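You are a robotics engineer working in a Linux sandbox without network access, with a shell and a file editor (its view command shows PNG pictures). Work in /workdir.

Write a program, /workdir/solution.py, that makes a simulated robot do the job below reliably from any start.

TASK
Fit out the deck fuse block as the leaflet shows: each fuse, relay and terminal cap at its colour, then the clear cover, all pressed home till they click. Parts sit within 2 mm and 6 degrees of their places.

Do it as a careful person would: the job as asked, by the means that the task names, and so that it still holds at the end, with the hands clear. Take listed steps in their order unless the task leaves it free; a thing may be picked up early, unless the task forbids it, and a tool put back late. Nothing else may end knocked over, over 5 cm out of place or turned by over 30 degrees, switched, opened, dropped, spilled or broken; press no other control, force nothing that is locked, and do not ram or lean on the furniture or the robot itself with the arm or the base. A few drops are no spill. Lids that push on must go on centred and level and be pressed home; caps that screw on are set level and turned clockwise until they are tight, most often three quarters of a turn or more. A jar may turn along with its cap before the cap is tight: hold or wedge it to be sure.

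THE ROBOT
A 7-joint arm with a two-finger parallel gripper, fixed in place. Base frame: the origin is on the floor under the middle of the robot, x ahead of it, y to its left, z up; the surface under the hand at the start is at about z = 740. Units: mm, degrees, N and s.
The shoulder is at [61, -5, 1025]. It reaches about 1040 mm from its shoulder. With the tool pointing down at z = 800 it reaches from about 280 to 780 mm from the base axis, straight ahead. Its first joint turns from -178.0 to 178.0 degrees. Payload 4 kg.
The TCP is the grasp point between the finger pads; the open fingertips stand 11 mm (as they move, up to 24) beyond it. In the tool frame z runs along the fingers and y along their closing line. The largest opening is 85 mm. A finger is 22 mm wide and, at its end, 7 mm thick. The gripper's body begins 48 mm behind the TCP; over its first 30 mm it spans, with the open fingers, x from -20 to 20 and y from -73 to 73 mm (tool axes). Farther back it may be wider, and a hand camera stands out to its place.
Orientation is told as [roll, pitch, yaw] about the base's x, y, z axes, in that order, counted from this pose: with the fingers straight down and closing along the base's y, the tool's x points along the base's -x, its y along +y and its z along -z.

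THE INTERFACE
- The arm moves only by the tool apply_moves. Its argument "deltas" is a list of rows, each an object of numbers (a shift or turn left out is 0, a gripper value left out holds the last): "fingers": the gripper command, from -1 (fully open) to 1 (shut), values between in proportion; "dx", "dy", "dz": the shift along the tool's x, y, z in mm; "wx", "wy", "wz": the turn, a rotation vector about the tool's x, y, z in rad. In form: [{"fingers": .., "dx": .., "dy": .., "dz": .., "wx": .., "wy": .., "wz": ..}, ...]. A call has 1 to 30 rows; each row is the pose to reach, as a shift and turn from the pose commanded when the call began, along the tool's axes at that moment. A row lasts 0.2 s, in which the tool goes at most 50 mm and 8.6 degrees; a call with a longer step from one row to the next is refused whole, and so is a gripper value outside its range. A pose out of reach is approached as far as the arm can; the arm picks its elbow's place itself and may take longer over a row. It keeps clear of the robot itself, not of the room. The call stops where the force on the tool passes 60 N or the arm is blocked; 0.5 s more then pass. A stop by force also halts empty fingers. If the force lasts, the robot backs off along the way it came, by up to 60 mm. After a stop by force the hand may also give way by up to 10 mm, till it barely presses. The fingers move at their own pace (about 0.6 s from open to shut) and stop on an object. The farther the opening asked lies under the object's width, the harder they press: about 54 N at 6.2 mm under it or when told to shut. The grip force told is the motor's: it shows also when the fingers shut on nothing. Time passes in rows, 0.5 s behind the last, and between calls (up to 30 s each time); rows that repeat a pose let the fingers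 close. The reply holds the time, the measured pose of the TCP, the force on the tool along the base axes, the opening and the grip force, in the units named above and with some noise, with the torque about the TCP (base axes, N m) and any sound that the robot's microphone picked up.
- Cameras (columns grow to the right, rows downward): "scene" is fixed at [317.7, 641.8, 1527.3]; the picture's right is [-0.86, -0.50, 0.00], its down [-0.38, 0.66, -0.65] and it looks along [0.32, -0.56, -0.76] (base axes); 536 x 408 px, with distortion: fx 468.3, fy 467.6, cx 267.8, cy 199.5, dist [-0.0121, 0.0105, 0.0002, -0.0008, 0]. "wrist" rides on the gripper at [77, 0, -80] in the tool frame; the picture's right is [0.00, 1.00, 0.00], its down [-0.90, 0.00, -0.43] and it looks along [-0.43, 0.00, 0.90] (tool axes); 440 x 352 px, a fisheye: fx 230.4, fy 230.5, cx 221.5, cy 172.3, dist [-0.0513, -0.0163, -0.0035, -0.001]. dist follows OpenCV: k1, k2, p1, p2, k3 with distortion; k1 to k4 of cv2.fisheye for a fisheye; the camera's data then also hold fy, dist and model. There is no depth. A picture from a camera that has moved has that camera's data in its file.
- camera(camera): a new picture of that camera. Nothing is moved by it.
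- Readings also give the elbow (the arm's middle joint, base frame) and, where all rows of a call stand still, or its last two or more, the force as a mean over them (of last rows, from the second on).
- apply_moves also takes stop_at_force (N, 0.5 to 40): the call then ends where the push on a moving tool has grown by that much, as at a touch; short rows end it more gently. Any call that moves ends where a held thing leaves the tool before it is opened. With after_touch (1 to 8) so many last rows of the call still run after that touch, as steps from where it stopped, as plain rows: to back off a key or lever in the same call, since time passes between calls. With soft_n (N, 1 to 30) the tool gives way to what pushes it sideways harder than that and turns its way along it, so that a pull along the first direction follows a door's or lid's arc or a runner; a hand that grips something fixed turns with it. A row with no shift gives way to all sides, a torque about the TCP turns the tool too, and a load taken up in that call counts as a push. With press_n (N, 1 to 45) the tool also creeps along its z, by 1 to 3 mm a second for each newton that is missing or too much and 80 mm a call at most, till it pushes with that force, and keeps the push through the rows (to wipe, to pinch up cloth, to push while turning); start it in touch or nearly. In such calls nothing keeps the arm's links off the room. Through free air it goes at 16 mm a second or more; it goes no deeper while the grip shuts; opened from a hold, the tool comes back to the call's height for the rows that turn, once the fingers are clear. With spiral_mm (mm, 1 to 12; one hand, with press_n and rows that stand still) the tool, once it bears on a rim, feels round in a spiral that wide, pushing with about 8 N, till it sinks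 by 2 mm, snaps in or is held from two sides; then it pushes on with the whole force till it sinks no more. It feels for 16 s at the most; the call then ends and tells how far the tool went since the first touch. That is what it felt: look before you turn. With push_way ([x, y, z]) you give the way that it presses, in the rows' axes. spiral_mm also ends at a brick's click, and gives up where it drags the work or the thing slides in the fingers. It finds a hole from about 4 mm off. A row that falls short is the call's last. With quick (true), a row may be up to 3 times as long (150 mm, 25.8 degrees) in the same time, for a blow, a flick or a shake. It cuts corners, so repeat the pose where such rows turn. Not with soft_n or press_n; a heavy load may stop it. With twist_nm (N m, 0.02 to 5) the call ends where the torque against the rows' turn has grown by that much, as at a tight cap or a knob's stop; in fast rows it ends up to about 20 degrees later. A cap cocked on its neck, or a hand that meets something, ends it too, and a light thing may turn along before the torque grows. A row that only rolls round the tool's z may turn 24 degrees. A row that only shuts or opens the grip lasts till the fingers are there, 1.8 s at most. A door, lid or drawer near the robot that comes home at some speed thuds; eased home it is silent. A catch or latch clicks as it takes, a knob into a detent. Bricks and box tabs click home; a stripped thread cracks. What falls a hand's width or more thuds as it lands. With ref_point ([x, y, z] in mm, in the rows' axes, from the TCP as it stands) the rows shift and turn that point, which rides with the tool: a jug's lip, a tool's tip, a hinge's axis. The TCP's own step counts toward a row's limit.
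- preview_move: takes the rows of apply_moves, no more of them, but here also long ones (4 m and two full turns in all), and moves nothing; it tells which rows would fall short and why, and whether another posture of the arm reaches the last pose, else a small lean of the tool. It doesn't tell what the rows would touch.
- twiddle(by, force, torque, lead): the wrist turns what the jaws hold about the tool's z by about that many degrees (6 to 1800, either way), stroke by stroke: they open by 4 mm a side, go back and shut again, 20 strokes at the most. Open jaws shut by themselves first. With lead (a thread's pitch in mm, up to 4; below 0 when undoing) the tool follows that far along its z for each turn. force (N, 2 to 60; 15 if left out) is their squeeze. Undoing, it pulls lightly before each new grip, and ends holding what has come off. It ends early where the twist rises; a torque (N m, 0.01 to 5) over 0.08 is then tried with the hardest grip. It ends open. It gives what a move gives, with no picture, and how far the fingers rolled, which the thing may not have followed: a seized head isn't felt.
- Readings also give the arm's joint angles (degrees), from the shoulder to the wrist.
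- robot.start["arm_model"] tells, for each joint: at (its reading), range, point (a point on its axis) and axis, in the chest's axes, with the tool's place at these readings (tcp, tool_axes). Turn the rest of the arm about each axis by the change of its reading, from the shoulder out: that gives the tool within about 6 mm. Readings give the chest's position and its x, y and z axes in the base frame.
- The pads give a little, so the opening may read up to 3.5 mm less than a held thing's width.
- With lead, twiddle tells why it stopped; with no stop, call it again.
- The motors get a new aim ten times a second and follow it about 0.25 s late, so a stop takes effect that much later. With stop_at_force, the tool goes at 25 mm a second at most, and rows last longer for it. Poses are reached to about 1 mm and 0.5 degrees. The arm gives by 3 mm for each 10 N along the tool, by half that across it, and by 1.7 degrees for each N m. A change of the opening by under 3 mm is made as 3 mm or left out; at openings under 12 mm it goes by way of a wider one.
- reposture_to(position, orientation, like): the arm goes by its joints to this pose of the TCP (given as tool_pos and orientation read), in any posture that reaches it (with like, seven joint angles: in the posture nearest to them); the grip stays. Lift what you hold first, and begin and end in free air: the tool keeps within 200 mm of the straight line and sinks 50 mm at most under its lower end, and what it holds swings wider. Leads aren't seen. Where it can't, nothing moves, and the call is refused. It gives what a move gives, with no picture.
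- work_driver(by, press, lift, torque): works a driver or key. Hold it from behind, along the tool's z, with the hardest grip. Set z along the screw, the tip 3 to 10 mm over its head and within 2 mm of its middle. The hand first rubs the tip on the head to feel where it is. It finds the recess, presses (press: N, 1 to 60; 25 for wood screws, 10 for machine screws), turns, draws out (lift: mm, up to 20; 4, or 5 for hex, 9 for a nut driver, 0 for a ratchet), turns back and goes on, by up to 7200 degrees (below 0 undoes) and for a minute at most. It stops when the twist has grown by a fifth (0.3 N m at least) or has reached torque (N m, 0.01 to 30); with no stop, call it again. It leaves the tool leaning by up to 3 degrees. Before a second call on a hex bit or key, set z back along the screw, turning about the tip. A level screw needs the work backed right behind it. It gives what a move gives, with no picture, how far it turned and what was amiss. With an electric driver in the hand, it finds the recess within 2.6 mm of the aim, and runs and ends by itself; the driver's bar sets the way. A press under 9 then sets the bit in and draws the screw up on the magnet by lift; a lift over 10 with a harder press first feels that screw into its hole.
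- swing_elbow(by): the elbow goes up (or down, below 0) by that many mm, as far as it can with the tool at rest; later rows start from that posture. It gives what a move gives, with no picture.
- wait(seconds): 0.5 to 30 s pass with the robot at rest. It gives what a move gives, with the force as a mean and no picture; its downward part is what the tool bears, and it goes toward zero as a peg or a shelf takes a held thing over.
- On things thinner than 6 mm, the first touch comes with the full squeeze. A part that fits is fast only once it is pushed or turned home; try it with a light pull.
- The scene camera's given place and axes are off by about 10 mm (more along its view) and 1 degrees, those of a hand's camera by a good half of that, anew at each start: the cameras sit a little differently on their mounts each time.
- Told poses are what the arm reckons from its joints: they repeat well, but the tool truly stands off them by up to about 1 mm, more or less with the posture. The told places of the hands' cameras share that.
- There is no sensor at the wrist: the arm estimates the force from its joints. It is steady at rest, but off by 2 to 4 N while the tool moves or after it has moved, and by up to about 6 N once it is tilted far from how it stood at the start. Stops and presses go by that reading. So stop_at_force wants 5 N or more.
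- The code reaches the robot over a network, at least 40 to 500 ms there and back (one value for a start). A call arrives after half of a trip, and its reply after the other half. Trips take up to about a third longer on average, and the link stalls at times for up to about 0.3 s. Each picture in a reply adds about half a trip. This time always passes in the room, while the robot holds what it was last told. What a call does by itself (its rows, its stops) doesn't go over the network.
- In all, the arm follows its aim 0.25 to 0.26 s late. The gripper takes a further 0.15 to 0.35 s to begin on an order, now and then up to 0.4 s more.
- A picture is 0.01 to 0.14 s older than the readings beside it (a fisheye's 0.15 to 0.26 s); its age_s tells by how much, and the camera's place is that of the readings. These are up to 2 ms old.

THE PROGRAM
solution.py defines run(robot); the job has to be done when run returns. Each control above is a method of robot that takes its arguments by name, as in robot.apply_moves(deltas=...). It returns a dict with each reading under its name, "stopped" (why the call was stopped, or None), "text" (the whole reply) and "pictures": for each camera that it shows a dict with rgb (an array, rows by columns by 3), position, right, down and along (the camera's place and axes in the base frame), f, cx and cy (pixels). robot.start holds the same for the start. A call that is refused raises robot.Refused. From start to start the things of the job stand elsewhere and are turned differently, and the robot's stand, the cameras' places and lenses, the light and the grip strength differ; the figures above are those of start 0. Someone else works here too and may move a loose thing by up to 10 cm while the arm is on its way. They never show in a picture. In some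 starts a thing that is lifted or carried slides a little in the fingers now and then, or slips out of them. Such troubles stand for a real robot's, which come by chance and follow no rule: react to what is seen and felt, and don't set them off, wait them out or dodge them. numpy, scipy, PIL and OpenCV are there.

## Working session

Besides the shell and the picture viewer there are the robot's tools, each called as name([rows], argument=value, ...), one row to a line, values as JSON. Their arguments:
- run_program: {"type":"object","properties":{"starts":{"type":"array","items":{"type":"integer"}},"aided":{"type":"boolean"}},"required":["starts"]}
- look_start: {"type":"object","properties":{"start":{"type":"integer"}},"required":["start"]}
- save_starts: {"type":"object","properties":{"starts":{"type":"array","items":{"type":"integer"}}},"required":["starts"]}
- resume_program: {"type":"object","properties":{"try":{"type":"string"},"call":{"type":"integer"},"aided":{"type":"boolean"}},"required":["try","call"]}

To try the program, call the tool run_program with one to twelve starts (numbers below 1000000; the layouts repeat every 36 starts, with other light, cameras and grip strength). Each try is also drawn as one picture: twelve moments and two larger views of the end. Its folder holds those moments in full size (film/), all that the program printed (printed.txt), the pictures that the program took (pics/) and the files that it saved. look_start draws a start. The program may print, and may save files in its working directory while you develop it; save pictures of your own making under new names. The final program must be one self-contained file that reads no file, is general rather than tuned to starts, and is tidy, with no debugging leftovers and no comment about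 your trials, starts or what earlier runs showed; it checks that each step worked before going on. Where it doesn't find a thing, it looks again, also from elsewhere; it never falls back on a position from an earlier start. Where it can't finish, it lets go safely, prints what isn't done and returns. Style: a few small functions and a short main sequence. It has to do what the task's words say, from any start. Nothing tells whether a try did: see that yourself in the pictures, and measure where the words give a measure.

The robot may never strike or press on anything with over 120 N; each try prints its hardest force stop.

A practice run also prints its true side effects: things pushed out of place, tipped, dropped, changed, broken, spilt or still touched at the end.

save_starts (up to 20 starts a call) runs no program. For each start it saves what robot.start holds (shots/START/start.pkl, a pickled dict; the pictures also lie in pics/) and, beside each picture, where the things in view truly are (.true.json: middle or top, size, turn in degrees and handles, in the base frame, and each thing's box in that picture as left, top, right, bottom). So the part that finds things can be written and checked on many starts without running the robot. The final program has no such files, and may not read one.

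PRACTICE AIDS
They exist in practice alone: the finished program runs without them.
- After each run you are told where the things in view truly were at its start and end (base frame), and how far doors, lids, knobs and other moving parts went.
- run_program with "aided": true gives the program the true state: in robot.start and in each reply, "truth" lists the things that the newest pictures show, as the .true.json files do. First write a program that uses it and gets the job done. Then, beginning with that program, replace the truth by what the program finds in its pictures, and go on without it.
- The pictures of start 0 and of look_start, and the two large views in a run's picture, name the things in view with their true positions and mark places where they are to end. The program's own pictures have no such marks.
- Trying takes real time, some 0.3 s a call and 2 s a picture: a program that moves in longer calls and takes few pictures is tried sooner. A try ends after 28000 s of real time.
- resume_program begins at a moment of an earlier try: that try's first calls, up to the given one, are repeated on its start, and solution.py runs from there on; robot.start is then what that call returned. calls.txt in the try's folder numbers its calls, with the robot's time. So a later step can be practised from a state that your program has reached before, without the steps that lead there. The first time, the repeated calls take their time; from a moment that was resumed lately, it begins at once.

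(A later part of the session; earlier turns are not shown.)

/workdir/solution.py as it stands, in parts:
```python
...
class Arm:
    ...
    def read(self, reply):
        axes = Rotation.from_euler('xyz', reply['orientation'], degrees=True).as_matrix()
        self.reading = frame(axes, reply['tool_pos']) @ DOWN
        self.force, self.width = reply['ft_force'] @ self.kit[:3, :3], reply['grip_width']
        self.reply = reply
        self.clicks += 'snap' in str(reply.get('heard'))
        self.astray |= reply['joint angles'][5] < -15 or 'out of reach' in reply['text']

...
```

run_program(starts=[390,391,392,411,398,401,402,405], aided=false)

```text
start 390: the program ran to its end; ended at 922 s after 491 calls; force stops 0; side effects: none; picture: runs/042_start390/film.png
truly, at the start (base frame, mm): blue maxi fuse middle [510.0, 86.0, 767.0], turned -90.0 degrees; blue maxi fuse middle [580.0, 86.0, 767.0], turned -90.0 degrees; yellow maxi fuse middle [512.0, 210.0, 761.0], turned -90.0 degrees; yellow maxi fuse middle [589.0, 254.0, 753.0], turned -175.0 degrees; orange maxi fuse middle [510.0, 158.0, 767.0], turned -90.0 degrees; orange maxi fuse middle [543.0, 176.0, 753.0], turned -44.0 degrees; green maxi fuse middle [478.0, 263.0, 753.0], turned 3.0 degrees; green maxi fuse middle [560.0, 311.0, 753.0], turned 90.0 degrees; red maxi fuse middle [510.0, 122.0, 767.0], turned -90.0 degrees; red maxi fuse middle [580.0, 122.0, 767.0], turned -90.0 degrees; black plug-in relay middle [670.0, 215.0, 769.0], turned -90.0 degrees; grey plug-in relay middle [670.0, 153.0, 769.0], turned -90.0 degrees; black plug-in relay middle [670.0, 91.0, 769.0], turned -90.0 degrees; red terminal cap middle [489.0, -288.0, 761.0], turned -173.0 degrees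; black terminal cap middle [488.0, -366.0, 761.0], turned -107.0 degrees; clear fuse cover middle [681.0, -346.0, 780.0], turned 56.0 degrees
truly, at the end (base frame, mm): blue maxi fuse middle [599.0, -80.0, 791.0], turned -90.0 degrees; blue maxi fuse middle [651.0, -5.0, 791.0], turned -90.0 degrees; yellow maxi fuse middle [651.0, -30.0, 791.0], turned 90.0 degrees; yellow maxi fuse middle [599.0, -55.0, 791.0], turned -90.0 degrees; orange maxi fuse middle [599.0, -105.0, 792.0], turned -90.0 degrees; orange maxi fuse middle [651.0, -55.0, 791.0], turned 90.0 degrees; green maxi fuse middle [599.0, -5.0, 791.0], turned -90.0 degrees; green maxi fuse middle [651.0, -80.0, 791.0], turned -90.0 degrees; red maxi fuse middle [599.0, -30.0, 791.0], turned -90.0 degrees; red maxi fuse middle [651.0, -105.0, 791.0], turned -90.0 degrees; black plug-in relay middle [671.0, -160.0, 794.0], turned -90.0 degrees; grey plug-in relay middle [625.0, -160.0, 794.0], turned -90.0 degrees; black plug-in relay middle [579.0, -160.0, 794.0], turned -90.0 degrees; red terminal cap middle [657.0, -211.0, 792.0], turned 65.0 degrees; black terminal cap middle [593.0, -211.0, 792.0], turned 47.0 degrees; clear fuse cover middle [625.0, -55.0, 804.0], turned 90.0 degrees
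All parts have clicked home.

start 391: the program ran to its end; ended at 1152 s after 529 calls; force stops 0; side effects: none; picture: runs/042_start391/film.png
truly, at the start (base frame, mm): blue maxi fuse middle [546.0, 130.0, 753.0], turned 70.0 degrees; blue maxi fuse middle [580.0, 86.0, 767.0], turned -90.0 degrees; yellow maxi fuse middle [510.0, 230.0, 767.0], turned -90.0 degrees; yellow maxi fuse middle [572.0, 259.0, 753.0], turned -56.0 degrees; orange maxi fuse middle [510.0, 158.0, 767.0], turned -90.0 degrees; orange maxi fuse middle [580.0, 158.0, 767.0], turned -90.0 degrees; green maxi fuse middle [510.0, 194.0, 767.0], turned -90.0 degrees; green maxi fuse middle [580.0, 194.0, 767.0], turned -90.0 degrees; red maxi fuse middle [506.0, 18.0, 753.0], turned 22.0 degrees; red maxi fuse middle [580.0, 122.0, 767.0], turned -90.0 degrees; black plug-in relay middle [707.0, 222.0, 763.0], turned -69.0 degrees; grey plug-in relay middle [702.0, 149.0, 763.0], turned 49.0 degrees; black plug-in relay middle [775.0, 74.0, 758.0], turned -1.0 degrees; red terminal cap middle [491.0, -294.0, 761.0], turned 153.0 degrees; black terminal cap middle [496.0, -363.0, 761.0], turned -78.0 degrees; clear fuse cover middle [678.0, -378.0, 780.0], turned 124.0 degrees
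truly, at the end (base frame, mm): blue maxi fuse middle [651.0, -5.0, 791.0], turned -90.0 degrees; blue maxi fuse middle [599.0, -80.0, 791.0], turned -90.0 degrees; yellow maxi fuse middle [598.0, -55.0, 791.0], turned -90.0 degrees; yellow maxi fuse middle [651.0, -30.0, 791.0], turned 90.0 degrees; orange maxi fuse middle [599.0, -105.0, 791.0], turned 90.0 degrees; orange maxi fuse middle [650.0, -55.0, 791.0], turned -90.0 degrees; green maxi fuse middle [599.0, -5.0, 791.0], turned -90.0 degrees; green maxi fuse middle [651.0, -80.0, 791.0], turned 90.0 degrees; red maxi fuse middle [599.0, -30.0, 791.0], turned 90.0 degrees; red maxi fuse middle [651.0, -105.0, 791.0], turned -90.0 degrees; black plug-in relay middle [671.0, -160.0, 794.0], turned -90.0 degrees; grey plug-in relay middle [625.0, -160.0, 794.0], turned -90.0 degrees; black plug-in relay middle [579.0, -160.0, 794.0], turned 90.0 degrees; red terminal cap middle [657.0, -211.0, 792.0], turned -65.0 degrees; black terminal cap middle [593.0, -211.0, 792.0], turned -38.0 degrees; clear fuse cover middle [625.0, -55.0, 804.0], turned 90.0 degrees
All parts have clicked home.

start 392: the program ran to its end; ended at 1270 s after 599 calls; force stops 0; side effects: none; picture: runs/042_start392/film.png
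truly, at the start (base frame, mm): blue maxi fuse middle [529.0, 86.0, 753.0], turned -155.0 degrees; blue maxi fuse middle [594.0, 131.0, 753.0], turned 71.0 degrees; yellow maxi fuse middle [578.0, 344.0, 753.0], turned -76.0 degrees; yellow maxi fuse middle [629.0, 322.0, 753.0], turned 150.0 degrees; orange maxi fuse middle [594.0, 236.0, 758.0], turned 2.0 degrees; orange maxi fuse middle [630.0, 208.0, 767.0], turned -90.0 degrees; green maxi fuse middle [523.0, 256.0, 753.0], turned -69.0 degrees; green maxi fuse middle [630.0, 244.0, 767.0], turned -90.0 degrees; red maxi fuse middle [560.0, 172.0, 767.0], turned -90.0 degrees; red maxi fuse middle [630.0, 172.0, 767.0], turned -90.0 degrees; black plug-in relay middle [719.0, 336.0, 763.0], turned 47.0 degrees; grey plug-in relay middle [720.0, 203.0, 769.0], turned -90.0 degrees; black plug-in relay middle [763.0, 133.0, 763.0], turned -16.0 degrees; red terminal cap middle [587.0, -287.0, 761.0], turned 93.0 degrees; black terminal cap middle [527.0, -315.0, 761.0], turned -90.0 degrees; clear fuse cover middle [741.0, -305.0, 780.0], turned -179.0 degrees
truly, at the end (base frame, mm): blue maxi fuse middle [701.0, 45.0, 791.0], turned -90.0 degrees; blue maxi fuse middle [649.0, -30.0, 791.0], turned -90.0 degrees; yellow maxi fuse middle [649.0, -5.0, 791.0], turned -90.0 degrees; yellow maxi fuse middle [701.0, 20.0, 791.0], turned -90.0 degrees; orange maxi fuse middle [701.0, -5.0, 791.0], turned 90.0 degrees; orange maxi fuse middle [649.0, -55.0, 791.0], turned -90.0 degrees; green maxi fuse middle [701.0, -30.0, 791.0], turned 90.0 degrees; green maxi fuse middle [649.0, 45.0, 791.0], turned -90.0 degrees; red maxi fuse middle [701.0, -55.0, 791.0], turned -90.0 degrees; red maxi fuse middle [649.0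, 20.0, 791.0], turned 90.0 degrees; black plug-in relay middle [629.0, -110.0, 794.0], turned 90.0 degrees; grey plug-in relay middle [675.0, -110.0, 794.0], turned -90.0 degrees; black plug-in relay middle [721.0, -110.0, 794.0], turned -90.0 degrees; red terminal cap middle [707.0, -161.0, 792.0], turned -23.0 degrees; black terminal cap middle [643.0, -161.0, 792.0], turned 82.0 degrees; clear fuse cover middle [675.0, -5.0, 804.0], turned -90.0 degrees
All parts have clicked home.

start 411: the program ran to its end; ended at 1245 s after 612 calls; force stops 0; side effects: none; picture: runs/042_start411/film.png
truly, at the start (base frame, mm): blue maxi fuse middle [526.0, 98.0, 753.0], turned -106.0 degrees; blue maxi fuse middle [630.0, 86.0, 767.0], turned -90.0 degrees; yellow maxi fuse middle [523.0, 190.0, 753.0], turned -43.0 degrees; yellow maxi fuse middle [614.0, 295.0, 753.0], turned 60.0 degrees; orange maxi fuse middle [519.0, 150.0, 753.0], turned 89.0 degrees; orange maxi fuse middle [630.0, 158.0, 767.0], turned -90.0 degrees; green maxi fuse middle [526.0, 264.0, 753.0], turned 4.0 degrees; green maxi fuse middle [668.0, 196.0, 753.0], turned -178.0 degrees; red maxi fuse middle [598.0, 101.0, 753.0], turned 21.0 degrees; red maxi fuse middle [630.0, 122.0, 767.0], turned -90.0 degrees; black plug-in relay middle [717.0, 272.0, 763.0], turned -13.0 degrees; grey plug-in relay middle [720.0, 153.0, 769.0], turned -90.0 degrees; black plug-in relay middle [720.0, 91.0, 769.0], turned -90.0 degrees; red terminal cap middle [538.0, -331.0, 761.0], turned 155.0 degrees; black terminal cap middle [586.0, -412.0, 761.0], turned 64.0 degrees; clear fuse cover middle [704.0, -347.0, 780.0], turned -26.0 degrees
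truly, at the end (base frame, mm): blue maxi fuse middle [701.0, -5.0, 791.0], turned -90.0 degrees; blue maxi fuse middle [649.0, -80.0, 791.0], turned -90.0 degrees; yellow maxi fuse middle [701.0, -30.0, 791.0], turned -90.0 degrees; yellow maxi fuse middle [649.0, -55.0, 791.0], turned -90.0 degrees; orange maxi fuse middle [701.0, -55.0, 791.0], turned 90.0 degrees; orange maxi fuse middle [649.0, -105.0, 791.0], turned -90.0 degrees; green maxi fuse middle [701.0, -80.0, 791.0], turned -90.0 degrees; green maxi fuse middle [649.0, -5.0, 791.0], turned 90.0 degrees; red maxi fuse middle [701.0, -105.0, 791.0], turned -90.0 degrees; red maxi fuse middle [649.0, -30.0, 791.0], turned -90.0 degrees; black plug-in relay middle [721.0, -160.0, 794.0], turned -90.0 degrees; grey plug-in relay middle [674.0, -160.0, 794.0], turned -90.0 degrees; black plug-in relay middle [629.0, -160.0, 794.0], turned -90.0 degrees; red terminal cap middle [707.0, -211.0, 792.0], turned -5.0 degrees; black terminal cap middle [643.0, -211.0, 792.0], turned 11.0 degrees; clear fuse cover middle [675.0, -55.0, 804.0], turned 90.0 degrees
All parts have clicked home.

start 398: the program ran to its end; ended at 1346 s after 635 calls; force stops 0; side effects: none; picture: runs/042_start398/film.png
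truly, at the start (base frame, mm): blue maxi fuse middle [554.0, -46.0, 753.0], turned -142.0 degrees; blue maxi fuse middle [630.0, 36.0, 767.0], turned -90.0 degrees; yellow maxi fuse middle [548.0, 204.0, 753.0], turned 177.0 degrees; yellow maxi fuse middle [630.0, 180.0, 767.0], turned -90.0 degrees; orange maxi fuse middle [560.0, 108.0, 767.0], turned -90.0 degrees; orange maxi fuse middle [630.0, 108.0, 767.0], turned -90.0 degrees; green maxi fuse middle [560.0, 144.0, 767.0], turned -90.0 degrees; green maxi fuse middle [630.0, 144.0, 767.0], turned -90.0 degrees; red maxi fuse middle [550.0, 27.0, 767.0], turned -90.0 degrees; red maxi fuse middle [630.0, 72.0, 767.0], turned -90.0 degrees; black plug-in relay middle [682.0, 152.0, 763.0], turned -48.0 degrees; grey plug-in relay middle [720.0, 103.0, 769.0], turned -90.0 degrees; black plug-in relay middle [799.0, 6.0, 763.0], turned 8.0 degrees; red terminal cap middle [557.0, -314.0, 761.0], turned -180.0 degrees; black terminal cap middle [590.0, -407.0, 761.0], turned 44.0 degrees; clear fuse cover middle [733.0, -428.0, 780.0], turned -13.0 degrees
truly, at the end (base frame, mm): blue maxi fuse middle [649.0, -130.0, 791.0], turned -90.0 degrees; blue maxi fuse middle [701.0, -55.0, 791.0], turned -90.0 degrees; yellow maxi fuse middle [701.0, -80.0, 791.0], turned 90.0 degrees; yellow maxi fuse middle [649.0, -105.0, 791.0], turned 90.0 degrees; orange maxi fuse middle [649.0, -155.0, 791.0], turned 90.0 degrees; orange maxi fuse middle [701.0, -105.0, 792.0], turned -90.0 degrees; green maxi fuse middle [701.0, -130.0, 791.0], turned -90.0 degrees; green maxi fuse middle [649.0, -55.0, 791.0], turned -90.0 degrees; red maxi fuse middle [649.0, -80.0, 791.0], turned -90.0 degrees; red maxi fuse middle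 [701.0, -155.0, 792.0], turned -90.0 degrees; black plug-in relay middle [721.0, -210.0, 794.0], turned -90.0 degrees; grey plug-in relay middle [675.0, -210.0, 794.0], turned -90.0 degrees; black plug-in relay middle [629.0, -210.0, 794.0], turned -90.0 degrees; red terminal cap middle [707.0, -261.0, 792.0], turned 47.0 degrees; black terminal cap middle [643.0, -261.0, 792.0], turned 13.0 degrees; clear fuse cover middle [675.0, -105.0, 804.0], turned -90.0 degrees
All parts have clicked home.

start 401: the program ran to its end; ended at 881 s after 462 calls; force stops 0; side effects: none; picture: runs/042_start401/film.png
truly, at the start (base frame, mm): blue maxi fuse middle [480.0, 12.0, 753.0], turned -19.0 degrees; blue maxi fuse middle [580.0, 36.0, 767.0], turned -90.0 degrees; yellow maxi fuse middle [510.0, 180.0, 767.0], turned -90.0 degrees; yellow maxi fuse middle [580.0, 180.0, 767.0], turned -90.0 degrees; orange maxi fuse middle [510.0, 108.0, 767.0], turned -90.0 degrees; orange maxi fuse middle [580.0, 108.0, 767.0], turned -90.0 degrees; green maxi fuse middle [510.0, 144.0, 767.0], turned -90.0 degrees; green maxi fuse middle [580.0, 144.0, 767.0], turned -90.0 degrees; red maxi fuse middle [511.0, -45.0, 753.0], turned 99.0 degrees; red maxi fuse middle [580.0, 72.0, 767.0], turned -90.0 degrees; black plug-in relay middle [670.0, 165.0, 769.0], turned -90.0 degrees; grey plug-in relay middle [708.0, 102.0, 763.0], turned 7.0 degrees; black plug-in relay middle [670.0, 41.0, 769.0], turned -90.0 degrees; red terminal cap middle [531.0, -387.0, 761.0], turned -52.0 degrees; black terminal cap middle [532.0, -454.0, 761.0], turned -96.0 degrees; clear fuse cover middle [685.0, -457.0, 780.0], turned -134.0 degrees
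truly, at the end (base frame, mm): blue maxi fuse middle [651.0, -55.0, 791.0], turned -90.0 degrees; blue maxi fuse middle [599.0, -130.0, 791.0], turned -90.0 degrees; yellow maxi fuse middle [599.0, -105.0, 792.0], turned -90.0 degrees; yellow maxi fuse middle [651.0, -80.0, 791.0], turned -90.0 degrees; orange maxi fuse middle [599.0, -155.0, 791.0], turned -90.0 degrees; orange maxi fuse middle [651.0, -105.0, 791.0], turned 90.0 degrees; green maxi fuse middle [599.0, -55.0, 791.0], turned -90.0 degrees; green maxi fuse middle [651.0, -130.0, 791.0], turned 90.0 degrees; red maxi fuse middle [599.0, -80.0, 792.0], turned -90.0 degrees; red maxi fuse middle [651.0, -155.0, 791.0], turned -90.0 degrees; black plug-in relay middle [671.0, -210.0, 794.0], turned -90.0 degrees; grey plug-in relay middle [625.0, -210.0, 794.0], turned -90.0 degrees; black plug-in relay middle [579.0, -210.0, 794.0], turned -90.0 degrees; red terminal cap middle [657.0, -261.0, 792.0], turned -10.0 degrees; black terminal cap middle [593.0, -261.0, 792.0], turned -81.0 degrees; clear fuse cover middle [625.0, -105.0, 804.0], turned -90.0 degrees
All parts have clicked home.

start 402: the program ran to its end; ended at 1178 s after 584 calls; force stops 0; side effects: none; picture: runs/042_start402/film.png
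truly, at the start (base frame, mm): blue maxi fuse middle [545.0, -85.0, 753.0], turned 8.0 degrees; blue maxi fuse middle [580.0, -64.0, 767.0], turned -90.0 degrees; yellow maxi fuse middle [503.0, 150.0, 753.0], turned 28.0 degrees; yellow maxi fuse middle [601.0, 140.0, 753.0], turned 57.0 degrees; orange maxi fuse middle [549.0, 97.0, 753.0], turned 41.0 degrees; orange maxi fuse middle [580.0, 8.0, 767.0], turned -90.0 degrees; green maxi fuse middle [510.0, 111.0, 753.0], turned 160.0 degrees; green maxi fuse middle [600.0, 99.0, 759.0], turned -108.0 degrees; red maxi fuse middle [484.0, -52.0, 762.0], turned 167.0 degrees; red maxi fuse middle [580.0, -28.0, 767.0], turned -90.0 degrees; black plug-in relay middle [659.0, 113.0, 763.0], turned 4.0 degrees; grey plug-in relay middle [670.0, 3.0, 769.0], turned -90.0 degrees; black plug-in relay middle [670.0, -59.0, 769.0], turned -90.0 degrees; red terminal cap middle [537.0, -423.0, 761.0], turned 17.0 degrees; black terminal cap middle [476.0, -509.0, 761.0], turned 19.0 degrees; clear fuse cover middle [654.0, -543.0, 780.0], turned -149.0 degrees
truly, at the end (base frame, mm): blue maxi fuse middle [599.0, -230.0, 791.0], turned -90.0 degrees; blue maxi fuse middle [651.0, -155.0, 791.0], turned -90.0 degrees; yellow maxi fuse middle [651.0, -180.0, 791.0], turned -90.0 degrees; yellow maxi fuse middle [599.0, -205.0, 791.0], turned -90.0 degrees; orange maxi fuse middle [651.0, -205.0, 791.0], turned 90.0 degrees; orange maxi fuse middle [599.0, -255.0, 791.0], turned -90.0 degrees; green maxi fuse middle [651.0, -230.0, 791.0], turned 90.0 degrees; green maxi fuse middle [599.0, -155.0, 791.0], turned -90.0 degrees; red maxi fuse middle [651.0, -255.0, 791.0], turned 90.0 degrees; red maxi fuse middle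 [599.0, -180.0, 791.0], turned -90.0 degrees; black plug-in relay middle [671.0, -310.0, 794.0], turned -90.0 degrees; grey plug-in relay middle [625.0, -310.0, 794.0], turned -90.0 degrees; black plug-in relay middle [579.0, -310.0, 794.0], turned -90.0 degrees; red terminal cap middle [657.0, -361.0, 792.0], turned 37.0 degrees; black terminal cap middle [593.0, -361.0, 792.0], turned -32.0 degrees; clear fuse cover middle [625.0, -205.0, 804.0], turned -90.0 degrees
All parts have clicked home.

start 405: the program ran to its end; ended at 933 s after 494 calls; force stops 0; side effects: none; picture: runs/042_start405/film.png
truly, at the start (base frame, mm): blue maxi fuse middle [467.0, 82.0, 753.0], turned -108.0 degrees; blue maxi fuse middle [580.0, 86.0, 767.0], turned -90.0 degrees; yellow maxi fuse middle [537.0, 261.0, 753.0], turned -144.0 degrees; yellow maxi fuse middle [580.0, 230.0, 767.0], turned -90.0 degrees; orange maxi fuse middle [510.0, 158.0, 767.0], turned -90.0 degrees; orange maxi fuse middle [580.0, 158.0, 767.0], turned -90.0 degrees; green maxi fuse middle [545.0, 185.0, 761.0], turned 124.0 degrees; green maxi fuse middle [588.0, 272.0, 753.0], turned 19.0 degrees; red maxi fuse middle [510.0, 122.0, 767.0], turned -90.0 degrees; red maxi fuse middle [580.0, 122.0, 767.0], turned -90.0 degrees; black plug-in relay middle [640.0, 299.0, 763.0], turned 4.0 degrees; grey plug-in relay middle [670.0, 153.0, 769.0], turned -90.0 degrees; black plug-in relay middle [648.0, 82.0, 770.0], turned 136.0 degrees; red terminal cap middle [541.0, -287.0, 761.0], turned -57.0 degrees; black terminal cap middle [553.0, -391.0, 761.0], turned -85.0 degrees; clear fuse cover middle [685.0, -395.0, 780.0], turned -72.0 degrees
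truly, at the end (base frame, mm): blue maxi fuse middle [599.0, -80.0, 791.0], turned -90.0 degrees; blue maxi fuse middle [651.0, -5.0, 791.0], turned -90.0 degrees; yellow maxi fuse middle [599.0, -55.0, 791.0], turned 90.0 degrees; yellow maxi fuse middle [651.0, -30.0, 791.0], turned -90.0 degrees; orange maxi fuse middle [651.0, -55.0, 791.0], turned 90.0 degrees; orange maxi fuse middle [599.0, -105.0, 791.0], turned -90.0 degrees; green maxi fuse middle [651.0, -80.0, 791.0], turned -90.0 degrees; green maxi fuse middle [599.0, -5.0, 791.0], turned -90.0 degrees; red maxi fuse middle [651.0, -105.0, 791.0], turned -90.0 degrees; red maxi fuse middle [599.0, -30.0, 791.0], turned 90.0 degrees; black plug-in relay middle [671.0, -160.0, 794.0], turned -90.0 degrees; grey plug-in relay middle [625.0, -160.0, 794.0], turned 90.0 degrees; black plug-in relay middle [579.0, -160.0, 794.0], turned 90.0 degrees; red terminal cap middle [657.0, -211.0, 792.0], turned -54.0 degrees; black terminal cap middle [593.0, -211.0, 792.0], turned -74.0 degrees; clear fuse cover middle [625.0, -55.0, 804.0], turned -90.0 degrees
All parts have clicked home.
```

```bash
cd /workdir; md5sum solution.py
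```

```text
386a6897e60f1b66deab2d4ce7b5c171  solution.py
```

run_program(starts=[406,407,410,414,416,419,429,430], aided=false)

```text
start 406: the program ran to its end; ended at 963 s after 494 calls; force stops 0; side effects: none; picture: runs/043_start406/film.png
truly, at the start (base frame, mm): blue maxi fuse middle [529.0, -37.0, 753.0], turned 91.0 degrees; blue maxi fuse middle [635.0, 12.0, 753.0], turned -178.0 degrees; yellow maxi fuse middle [518.0, 191.0, 753.0], turned 65.0 degrees; yellow maxi fuse middle [630.0, 180.0, 767.0], turned -90.0 degrees; orange maxi fuse middle [560.0, 108.0, 767.0], turned -90.0 degrees; orange maxi fuse middle [630.0, 108.0, 767.0], turned -90.0 degrees; green maxi fuse middle [560.0, 144.0, 767.0], turned -90.0 degrees; green maxi fuse middle [630.0, 144.0, 767.0], turned -90.0 degrees; red maxi fuse middle [556.0, 12.0, 753.0], turned 168.0 degrees; red maxi fuse middle [630.0, 72.0, 767.0], turned -90.0 degrees; black plug-in relay middle [756.0, 152.0, 763.0], turned -73.0 degrees; grey plug-in relay middle [720.0, 103.0, 769.0], turned -90.0 degrees; black plug-in relay middle [720.0, 41.0, 769.0], turned -90.0 degrees; red terminal cap middle [565.0, -262.0, 761.0], turned -100.0 degrees; black terminal cap middle [560.0, -425.0, 761.0], turned -90.0 degrees; clear fuse cover middle [715.0, -465.0, 780.0], turned 38.0 degrees
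truly, at the end (base frame, mm): blue maxi fuse middle [701.0, -55.0, 791.0], turned -90.0 degrees; blue maxi fuse middle [649.0, -130.0, 791.0], turned 90.0 degrees; yellow maxi fuse middle [701.0, -80.0, 791.0], turned -90.0 degrees; yellow maxi fuse middle [649.0, -105.0, 791.0], turned -90.0 degrees; orange maxi fuse middle [649.0, -155.0, 791.0], turned -90.0 degrees; orange maxi fuse middle [701.0, -105.0, 791.0], turned -90.0 degrees; green maxi fuse middle [649.0, -55.0, 791.0], turned -90.0 degrees; green maxi fuse middle [701.0, -130.0, 791.0], turned 90.0 degrees; red maxi fuse middle [701.0, -155.0, 791.0], turned 90.0 degrees; red maxi fuse middle [649.0, -80.0, 791.0], turned -90.0 degrees; black plug-in relay middle [721.0, -210.0, 794.0], turned -90.0 degrees; grey plug-in relay middle [675.0, -210.0, 794.0], turned -90.0 degrees; black plug-in relay middle [629.0, -210.0, 794.0], turned -90.0 degrees; red terminal cap middle [707.0, -261.0, 792.0], turned -25.0 degrees; black terminal cap middle [643.0, -261.0, 792.0], turned -32.0 degrees; clear fuse cover middle [675.0, -105.0, 804.0], turned 90.0 degrees
All parts have clicked home.

start 407: the program ran to its end; ended at 1055 s after 521 calls; force stops 0; side effects: none; picture: runs/043_start407/film.png
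truly, at the start (base frame, mm): blue maxi fuse middle [477.0, -76.0, 753.0], turned 110.0 degrees; blue maxi fuse middle [580.0, -64.0, 767.0], turned -90.0 degrees; yellow maxi fuse middle [500.0, 135.0, 753.0], turned 47.0 degrees; yellow maxi fuse middle [541.0, 168.0, 752.0], turned 90.0 degrees; orange maxi fuse middle [510.0, 8.0, 767.0], turned -90.0 degrees; orange maxi fuse middle [580.0, 8.0, 767.0], turned -90.0 degrees; green maxi fuse middle [510.0, 44.0, 767.0], turned -90.0 degrees; green maxi fuse middle [546.0, 123.0, 753.0], turned 68.0 degrees; red maxi fuse middle [476.0, -43.0, 756.0], turned 104.0 degrees; red maxi fuse middle [580.0, -28.0, 767.0], turned -90.0 degrees; black plug-in relay middle [696.0, 127.0, 763.0], turned 74.0 degrees; grey plug-in relay middle [670.0, 3.0, 769.0], turned -90.0 degrees; black plug-in relay middle [711.0, -55.0, 763.0], turned 146.0 degrees; red terminal cap middle [504.0, -400.0, 761.0], turned -107.0 degrees; black terminal cap middle [510.0, -525.0, 761.0], turned -90.0 degrees; clear fuse cover middle [635.0, -515.0, 780.0], turned -90.0 degrees
truly, at the end (base frame, mm): blue maxi fuse middle [651.0, -155.0, 791.0], turned -90.0 degrees; blue maxi fuse middle [599.0, -230.0, 791.0], turned -90.0 degrees; yellow maxi fuse middle [599.0, -205.0, 791.0], turned -90.0 degrees; yellow maxi fuse middle [651.0, -180.0, 791.0], turned 90.0 degrees; orange maxi fuse middle [599.0, -255.0, 791.0], turned 90.0 degrees; orange maxi fuse middle [651.0, -205.0, 791.0], turned -90.0 degrees; green maxi fuse middle [599.0, -155.0, 791.0], turned -90.0 degrees; green maxi fuse middle [651.0, -230.0, 791.0], turned -90.0 degrees; red maxi fuse middle [599.0, -180.0, 791.0], turned 90.0 degrees; red maxi fuse middle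 [651.0, -255.0, 791.0], turned -90.0 degrees; black plug-in relay middle [579.0, -310.0, 794.0], turned -90.0 degrees; grey plug-in relay middle [625.0, -310.0, 794.0], turned -90.0 degrees; black plug-in relay middle [671.0, -310.0, 794.0], turned -90.0 degrees; red terminal cap middle [657.0, -361.0, 792.0], turned 109.0 degrees; black terminal cap middle [593.0, -361.0, 792.0], turned -134.0 degrees; clear fuse cover middle [625.0, -205.0, 804.0], turned -90.0 degrees
All parts have clicked home.

start 410: the program ran to its end; ended at 1491 s after 766 calls; force stops 0; side effects: none; picture: runs/043_start410/film.png
truly, at the start (base frame, mm): blue maxi fuse middle [577.0, 74.0, 753.0], turned -61.0 degrees; blue maxi fuse middle [671.0, 104.0, 767.0], turned 51.0 degrees; yellow maxi fuse middle [606.0, 303.0, 753.0], turned 119.0 degrees; yellow maxi fuse middle [682.0, 278.0, 753.0], turned 2.0 degrees; orange maxi fuse middle [577.0, 176.0, 753.0], turned 140.0 degrees; orange maxi fuse middle [680.0, 160.0, 768.0], turned -90.0 degrees; green maxi fuse middle [588.0, 255.0, 753.0], turned 10.0 degrees; green maxi fuse middle [680.0, 194.0, 767.0], turned -90.0 degrees; red maxi fuse middle [610.0, 122.0, 767.0], turned -90.0 degrees; red maxi fuse middle [685.0, 141.0, 762.0], turned 90.0 degrees; black plug-in relay middle [741.0, 242.0, 763.0], turned -57.0 degrees; grey plug-in relay middle [770.0, 153.0, 769.0], turned -90.0 degrees; black plug-in relay middle [802.0, 71.0, 763.0], turned 30.0 degrees; red terminal cap middle [609.0, -282.0, 761.0], turned 99.0 degrees; black terminal cap middle [593.0, -434.0, 761.0], turned 103.0 degrees; clear fuse cover middle [789.0, -340.0, 780.0], turned -105.0 degrees
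truly, at the end (base frame, mm): blue maxi fuse middle [751.0, -5.0, 791.0], turned -90.0 degrees; blue maxi fuse middle [699.0, -80.0, 791.0], turned 90.0 degrees; yellow maxi fuse middle [751.0, -30.0, 791.0], turned 90.0 degrees; yellow maxi fuse middle [699.0, -55.0, 791.0], turned 90.0 degrees; orange maxi fuse middle [751.0, -55.0, 791.0], turned -90.0 degrees; orange maxi fuse middle [699.0, -105.0, 791.0], turned 90.0 degrees; green maxi fuse middle [751.0, -80.0, 791.0], turned 90.0 degrees; green maxi fuse middle [699.0, -5.0, 791.0], turned -90.0 degrees; red maxi fuse middle [699.0, -30.0, 791.0], turned -90.0 degrees; red maxi fuse middle [751.0, -105.0, 791.0], turned -90.0 degrees; black plug-in relay middle [679.0, -160.0, 794.0], turned -90.0 degrees; grey plug-in relay middle [725.0, -160.0, 794.0], turned -90.0 degrees; black plug-in relay middle [771.0, -160.0, 794.0], turned -90.0 degrees; red terminal cap middle [757.0, -211.0, 792.0], turned 70.0 degrees; black terminal cap middle [693.0, -211.0, 792.0], turned 46.0 degrees; clear fuse cover middle [725.0, -55.0, 804.0], turned -90.0 degrees
All parts have clicked home.

start 414: the program ran to its end; ended at 1092 s after 575 calls; force stops 0; side effects: none; picture: runs/043_start414/film.png
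truly, at the start (base frame, mm): blue maxi fuse middle [497.0, 58.0, 753.0], turned -17.0 degrees; blue maxi fuse middle [580.0, 86.0, 767.0], turned -90.0 degrees; yellow maxi fuse middle [504.0, 283.0, 753.0], turned -10.0 degrees; yellow maxi fuse middle [589.0, 263.0, 753.0], turned -90.0 degrees; orange maxi fuse middle [510.0, 158.0, 767.0], turned -90.0 degrees; orange maxi fuse middle [615.0, 178.0, 753.0], turned -96.0 degrees; green maxi fuse middle [510.0, 194.0, 767.0], turned -90.0 degrees; green maxi fuse middle [560.0, 214.0, 761.0], turned -89.0 degrees; red maxi fuse middle [510.0, 122.0, 767.0], turned -90.0 degrees; red maxi fuse middle [580.0, 122.0, 767.0], turned -90.0 degrees; black plug-in relay middle [709.0, 264.0, 763.0], turned -106.0 degrees; grey plug-in relay middle [670.0, 153.0, 769.0], turned -90.0 degrees; black plug-in relay middle [720.0, 108.0, 763.0], turned 38.0 degrees; red terminal cap middle [510.0, -238.0, 761.0], turned 26.0 degrees; black terminal cap middle [495.0, -410.0, 761.0], turned 158.0 degrees; clear fuse cover middle [673.0, -391.0, 780.0], turned 139.0 degrees
truly, at the end (base frame, mm): blue maxi fuse middle [599.0, -80.0, 791.0], turned 90.0 degrees; blue maxi fuse middle [651.0, -5.0, 791.0], turned -90.0 degrees; yellow maxi fuse middle [651.0, -30.0, 791.0], turned 90.0 degrees; yellow maxi fuse middle [599.0, -55.0, 791.0], turned 90.0 degrees; orange maxi fuse middle [599.0, -105.0, 791.0], turned -90.0 degrees; orange maxi fuse middle [651.0, -55.0, 791.0], turned -90.0 degrees; green maxi fuse middle [599.0, -5.0, 791.0], turned -90.0 degrees; green maxi fuse middle [651.0, -80.0, 791.0], turned -90.0 degrees; red maxi fuse middle [651.0, -105.0, 791.0], turned -90.0 degrees; red maxi fuse middle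 [599.0, -30.0, 791.0], turned -90.0 degrees; black plug-in relay middle [671.0, -160.0, 794.0], turned -90.0 degrees; grey plug-in relay middle [625.0, -160.0, 794.0], turned -90.0 degrees; black plug-in relay middle [579.0, -160.0, 794.0], turned -90.0 degrees; red terminal cap middle [657.0, -211.0, 792.0], turned 81.0 degrees; black terminal cap middle [593.0, -211.0, 792.0], turned 47.0 degrees; clear fuse cover middle [625.0, -55.0, 804.0], turned -90.0 degrees
All parts have clicked home.

start 416: the program ran to its end; ended at 923 s after 499 calls; force stops 0; side effects: none; picture: runs/043_start416/film.png
truly, at the start (base frame, mm): blue maxi fuse middle [476.0, -79.0, 753.0], turned -18.0 degrees; blue maxi fuse middle [580.0, -64.0, 767.0], turned -90.0 degrees; yellow maxi fuse middle [510.0, 80.0, 767.0], turned -90.0 degrees; yellow maxi fuse middle [601.0, 148.0, 753.0], turned -2.0 degrees; orange maxi fuse middle [510.0, 8.0, 767.0], turned -90.0 degrees; orange maxi fuse middle [567.0, 24.0, 761.0], turned -90.0 degrees; green maxi fuse middle [510.0, 44.0, 767.0], turned -90.0 degrees; green maxi fuse middle [544.0, 120.0, 753.0], turned 35.0 degrees; red maxi fuse middle [510.0, -28.0, 767.0], turned -90.0 degrees; red maxi fuse middle [546.0, -50.0, 760.0], turned 125.0 degrees; black plug-in relay middle [632.0, 63.0, 763.0], turned -39.0 degrees; grey plug-in relay middle [670.0, 3.0, 769.0], turned -90.0 degrees; black plug-in relay middle [670.0, -59.0, 769.0], turned -90.0 degrees; red terminal cap middle [497.0, -423.0, 761.0], turned -119.0 degrees; black terminal cap middle [479.0, -510.0, 761.0], turned 25.0 degrees; clear fuse cover middle [628.0, -550.0, 780.0], turned -98.0 degrees
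truly, at the end (base frame, mm): blue maxi fuse middle [599.0, -230.0, 791.0], turned 90.0 degrees; blue maxi fuse middle [651.0, -155.0, 791.0], turned -90.0 degrees; yellow maxi fuse middle [599.0, -205.0, 791.0], turned -90.0 degrees; yellow maxi fuse middle [651.0, -180.0, 791.0], turned -90.0 degrees; orange maxi fuse middle [599.0, -255.0, 791.0], turned 90.0 degrees; orange maxi fuse middle [651.0, -205.0, 791.0], turned 90.0 degrees; green maxi fuse middle [599.0, -155.0, 791.0], turned -90.0 degrees; green maxi fuse middle [651.0, -230.0, 791.0], turned 90.0 degrees; red maxi fuse middle [651.0, -255.0, 791.0], turned 90.0 degrees; red maxi fuse middle [599.0, -180.0, 791.0], turned -90.0 degrees; black plug-in relay middle [671.0, -310.0, 794.0], turned -90.0 degrees; grey plug-in relay middle [625.0, -310.0, 794.0], turned -90.0 degrees; black plug-in relay middle [579.0, -310.0, 794.0], turned -90.0 degrees; red terminal cap middle [657.0, -361.0, 792.0], turned 103.0 degrees; black terminal cap middle [593.0, -361.0, 792.0], turned -50.0 degrees; clear fuse cover middle [625.0, -205.0, 804.0], turned -90.0 degrees
All parts have clicked home.

start 419: the program ran to its end; ended at 1378 s after 671 calls; force stops 0; side effects: none; picture: runs/043_start419/film.png
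truly, at the start (base frame, mm): blue maxi fuse middle [606.0, 100.0, 753.0], turned 96.0 degrees; blue maxi fuse middle [690.0, 155.0, 762.0], turned 90.0 degrees; yellow maxi fuse middle [622.0, 305.0, 753.0], turned 9.0 degrees; yellow maxi fuse middle [687.0, 350.0, 753.0], turned 30.0 degrees; orange maxi fuse middle [610.0, 208.0, 767.0], turned -90.0 degrees; orange maxi fuse middle [680.0, 208.0, 767.0], turned -90.0 degrees; green maxi fuse middle [646.0, 275.0, 753.0], turned -73.0 degrees; green maxi fuse middle [718.0, 277.0, 753.0], turned 63.0 degrees; red maxi fuse middle [610.0, 172.0, 767.0], turned -90.0 degrees; red maxi fuse middle [680.0, 174.0, 768.0], turned -90.0 degrees; black plug-in relay middle [809.0, 338.0, 763.0], turned -14.0 degrees; grey plug-in relay middle [808.0, 197.0, 763.0], turned 44.0 degrees; black plug-in relay middle [770.0, 141.0, 769.0], turned -90.0 degrees; red terminal cap middle [604.0, -214.0, 761.0], turned 3.0 degrees; black terminal cap middle [658.0, -325.0, 761.0], turned -112.0 degrees; clear fuse cover middle [777.0, -315.0, 780.0], turned -156.0 degrees
truly, at the end (base frame, mm): blue maxi fuse middle [751.0, 45.0, 791.0], turned -90.0 degrees; blue maxi fuse middle [699.0, -30.0, 791.0], turned -90.0 degrees; yellow maxi fuse middle [751.0, 20.0, 791.0], turned -90.0 degrees; yellow maxi fuse middle [699.0, -5.0, 791.0], turned -90.0 degrees; orange maxi fuse middle [699.0, -55.0, 791.0], turned 90.0 degrees; orange maxi fuse middle [751.0, -5.0, 791.0], turned -90.0 degrees; green maxi fuse middle [699.0, 45.0, 791.0], turned -90.0 degrees; green maxi fuse middle [751.0, -30.0, 791.0], turned -90.0 degrees; red maxi fuse middle [699.0, 20.0, 791.0], turned -90.0 degrees; red maxi fuse middle [751.0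, -55.0, 791.0], turned 90.0 degrees; black plug-in relay middle [771.0, -110.0, 794.0], turned -90.0 degrees; grey plug-in relay middle [725.0, -110.0, 794.0], turned -90.0 degrees; black plug-in relay middle [679.0, -110.0, 794.0], turned -90.0 degrees; red terminal cap middle [757.0, -161.0, 792.0], turned -48.0 degrees; black terminal cap middle [693.0, -161.0, 792.0], turned -55.0 degrees; clear fuse cover middle [725.0, -5.0, 804.0], turned -90.0 degrees
All parts have clicked home.

start 429: the program ran to its end; ended at 1284 s after 598 calls; force stops 0; side effects: none; picture: runs/043_start429/film.png
truly, at the start (base frame, mm): blue maxi fuse middle [476.0, -25.0, 753.0], turned 75.0 degrees; blue maxi fuse middle [580.0, -14.0, 767.0], turned -90.0 degrees; yellow maxi fuse middle [474.0, 208.0, 753.0], turned 82.0 degrees; yellow maxi fuse middle [620.0, 145.0, 753.0], turned 20.0 degrees; orange maxi fuse middle [510.0, 58.0, 767.0], turned -90.0 degrees; orange maxi fuse middle [547.0, 108.0, 753.0], turned -83.0 degrees; green maxi fuse middle [472.0, 100.0, 753.0], turned -47.0 degrees; green maxi fuse middle [558.0, 162.0, 753.0], turned 1.0 degrees; red maxi fuse middle [523.0, 2.0, 761.0], turned 90.0 degrees; red maxi fuse middle [580.0, 22.0, 767.0], turned -90.0 degrees; black plug-in relay middle [684.0, 173.0, 763.0], turned -69.0 degrees; grey plug-in relay middle [710.0, 59.0, 763.0], turned 106.0 degrees; black plug-in relay middle [670.0, -9.0, 769.0], turned -90.0 degrees; red terminal cap middle [523.0, -384.0, 761.0], turned 156.0 degrees; black terminal cap middle [490.0, -453.0, 761.0], turned 71.0 degrees; clear fuse cover middle [685.0, -455.0, 780.0], turned -105.0 degrees
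truly, at the end (base frame, mm): blue maxi fuse middle [599.0, -180.0, 791.0], turned -90.0 degrees; blue maxi fuse middle [651.0, -105.0, 791.0], turned -90.0 degrees; yellow maxi fuse middle [651.0, -130.0, 792.0], turned 90.0 degrees; yellow maxi fuse middle [599.0, -155.0, 791.0], turned 90.0 degrees; orange maxi fuse middle [599.0, -205.0, 791.0], turned 90.0 degrees; orange maxi fuse middle [651.0, -155.0, 791.0], turned -90.0 degrees; green maxi fuse middle [651.0, -180.0, 791.0], turned 90.0 degrees; green maxi fuse middle [599.0, -105.0, 791.0], turned -90.0 degrees; red maxi fuse middle [651.0, -205.0, 791.0], turned -90.0 degrees; red maxi fuse middle [599.0, -130.0, 791.0], turned -90.0 degrees; black plug-in relay middle [671.0, -260.0, 794.0], turned 90.0 degrees; grey plug-in relay middle [625.0, -260.0, 794.0], turned -90.0 degrees; black plug-in relay middle [579.0, -260.0, 794.0], turned -90.0 degrees; red terminal cap middle [657.0, -311.0, 792.0], turned 167.0 degrees; black terminal cap middle [593.0, -311.0, 792.0], turned 164.0 degrees; clear fuse cover middle [625.0, -155.0, 804.0], turned -90.0 degrees
All parts have clicked home.

start 430: the program ran to its end; ended at 1183 s after 597 calls; force stops 0; side effects: none; picture: runs/043_start430/film.png
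truly, at the start (base frame, mm): blue maxi fuse middle [510.0, 86.0, 767.0], turned -90.0 degrees; blue maxi fuse middle [580.0, 86.0, 767.0], turned -90.0 degrees; yellow maxi fuse middle [487.0, 253.0, 753.0], turned 29.0 degrees; yellow maxi fuse middle [605.0, 306.0, 753.0], turned 107.0 degrees; orange maxi fuse middle [545.0, 204.0, 759.0], turned -15.0 degrees; orange maxi fuse middle [580.0, 160.0, 768.0], turned -90.0 degrees; green maxi fuse middle [473.0, 199.0, 753.0], turned -1.0 degrees; green maxi fuse middle [580.0, 261.0, 753.0], turned 107.0 degrees; red maxi fuse middle [475.0, 113.0, 753.0], turned -72.0 degrees; red maxi fuse middle [604.0, 138.0, 762.0], turned 74.0 degrees; black plug-in relay middle [667.0, 264.0, 763.0], turned 98.0 degrees; grey plug-in relay middle [670.0, 153.0, 769.0], turned -90.0 degrees; black plug-in relay middle [741.0, 76.0, 763.0], turned -65.0 degrees; red terminal cap middle [545.0, -303.0, 761.0], turned 29.0 degrees; black terminal cap middle [555.0, -388.0, 761.0], turned 144.0 degrees; clear fuse cover middle [635.0, -365.0, 780.0], turned -90.0 degrees
truly, at the end (base frame, mm): blue maxi fuse middle [599.0, -80.0, 791.0], turned -90.0 degrees; blue maxi fuse middle [651.0, -5.0, 792.0], turned -90.0 degrees; yellow maxi fuse middle [651.0, -30.0, 791.0], turned -90.0 degrees; yellow maxi fuse middle [599.0, -55.0, 791.0], turned 90.0 degrees; orange maxi fuse middle [651.0, -55.0, 791.0], turned 90.0 degrees; orange maxi fuse middle [599.0, -105.0, 791.0], turned 90.0 degrees; green maxi fuse middle [599.0, -5.0, 791.0], turned -90.0 degrees; green maxi fuse middle [651.0, -80.0, 791.0], turned -90.0 degrees; red maxi fuse middle [599.0, -30.0, 791.0], turned 90.0 degrees; red maxi fuse middle [651.0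, -105.0, 791.0], turned -90.0 degrees; black plug-in relay middle [579.0, -160.0, 794.0], turned -90.0 degrees; grey plug-in relay middle [625.0, -160.0, 794.0], turned -90.0 degrees; black plug-in relay middle [671.0, -160.0, 794.0], turned -90.0 degrees; red terminal cap middle [657.0, -211.0, 792.0], turned -75.0 degrees; black terminal cap middle [593.0, -211.0, 792.0], turned 58.0 degrees; clear fuse cover middle [625.0, -55.0, 804.0], turned -90.0 degrees
All parts have clicked home.
```

View /workdir/runs/042_start411/film.png

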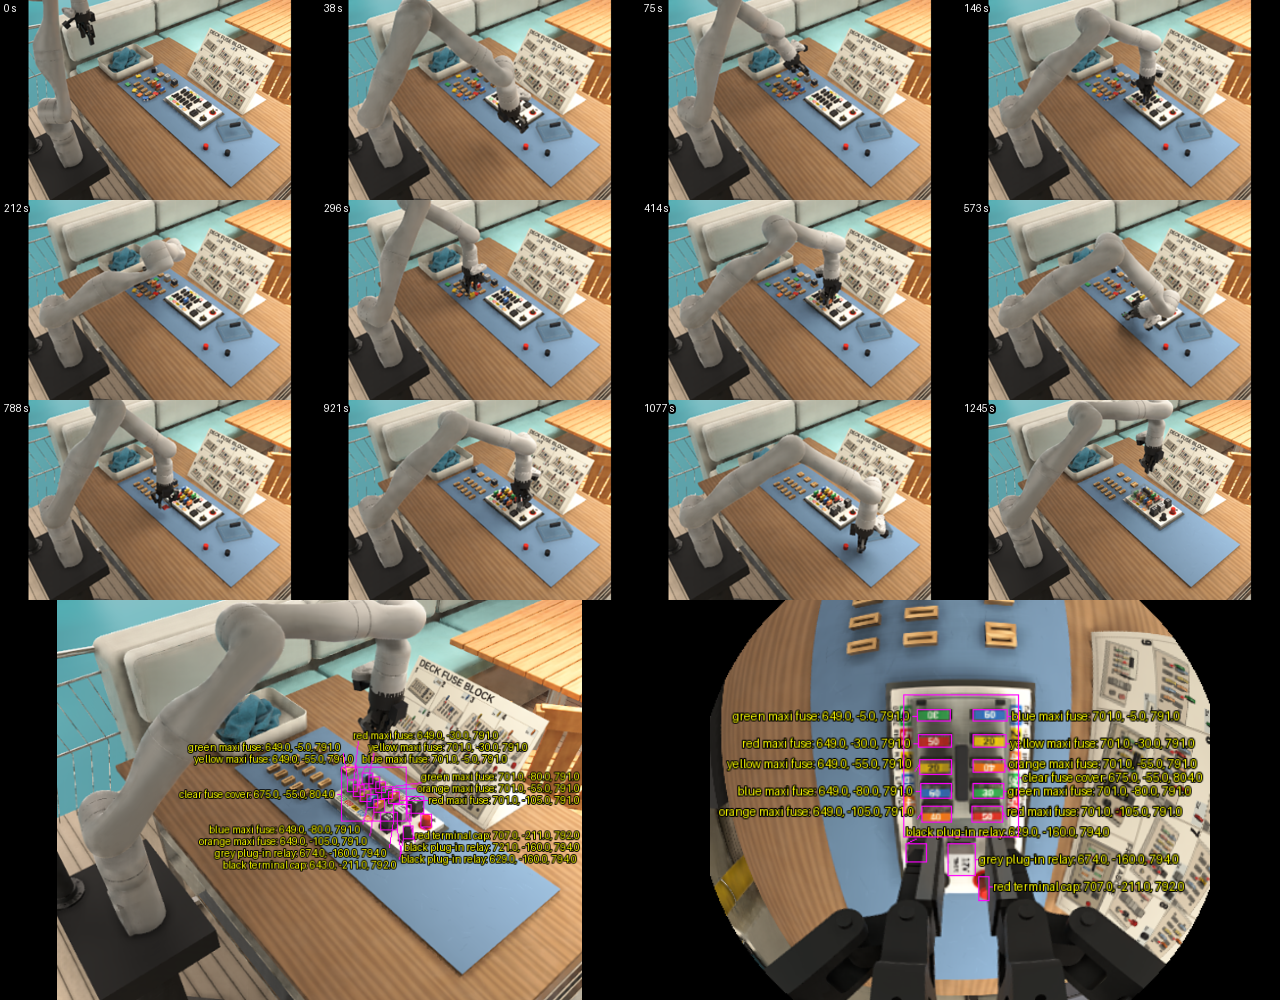

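```bash
cd /workdir && md5sum solution.py && wc -l solution.py && python3 -c "import ast;ast.parse(open('solution.py').read());print('parses')" && grep -nE "open\(|truth|imread|imwrite|pickle|np\.load|np\.save" solution.py | head
```

```text
386a6897e60f1b66deab2d4ce7b5c171  solution.py
1495 solution.py
parses
```

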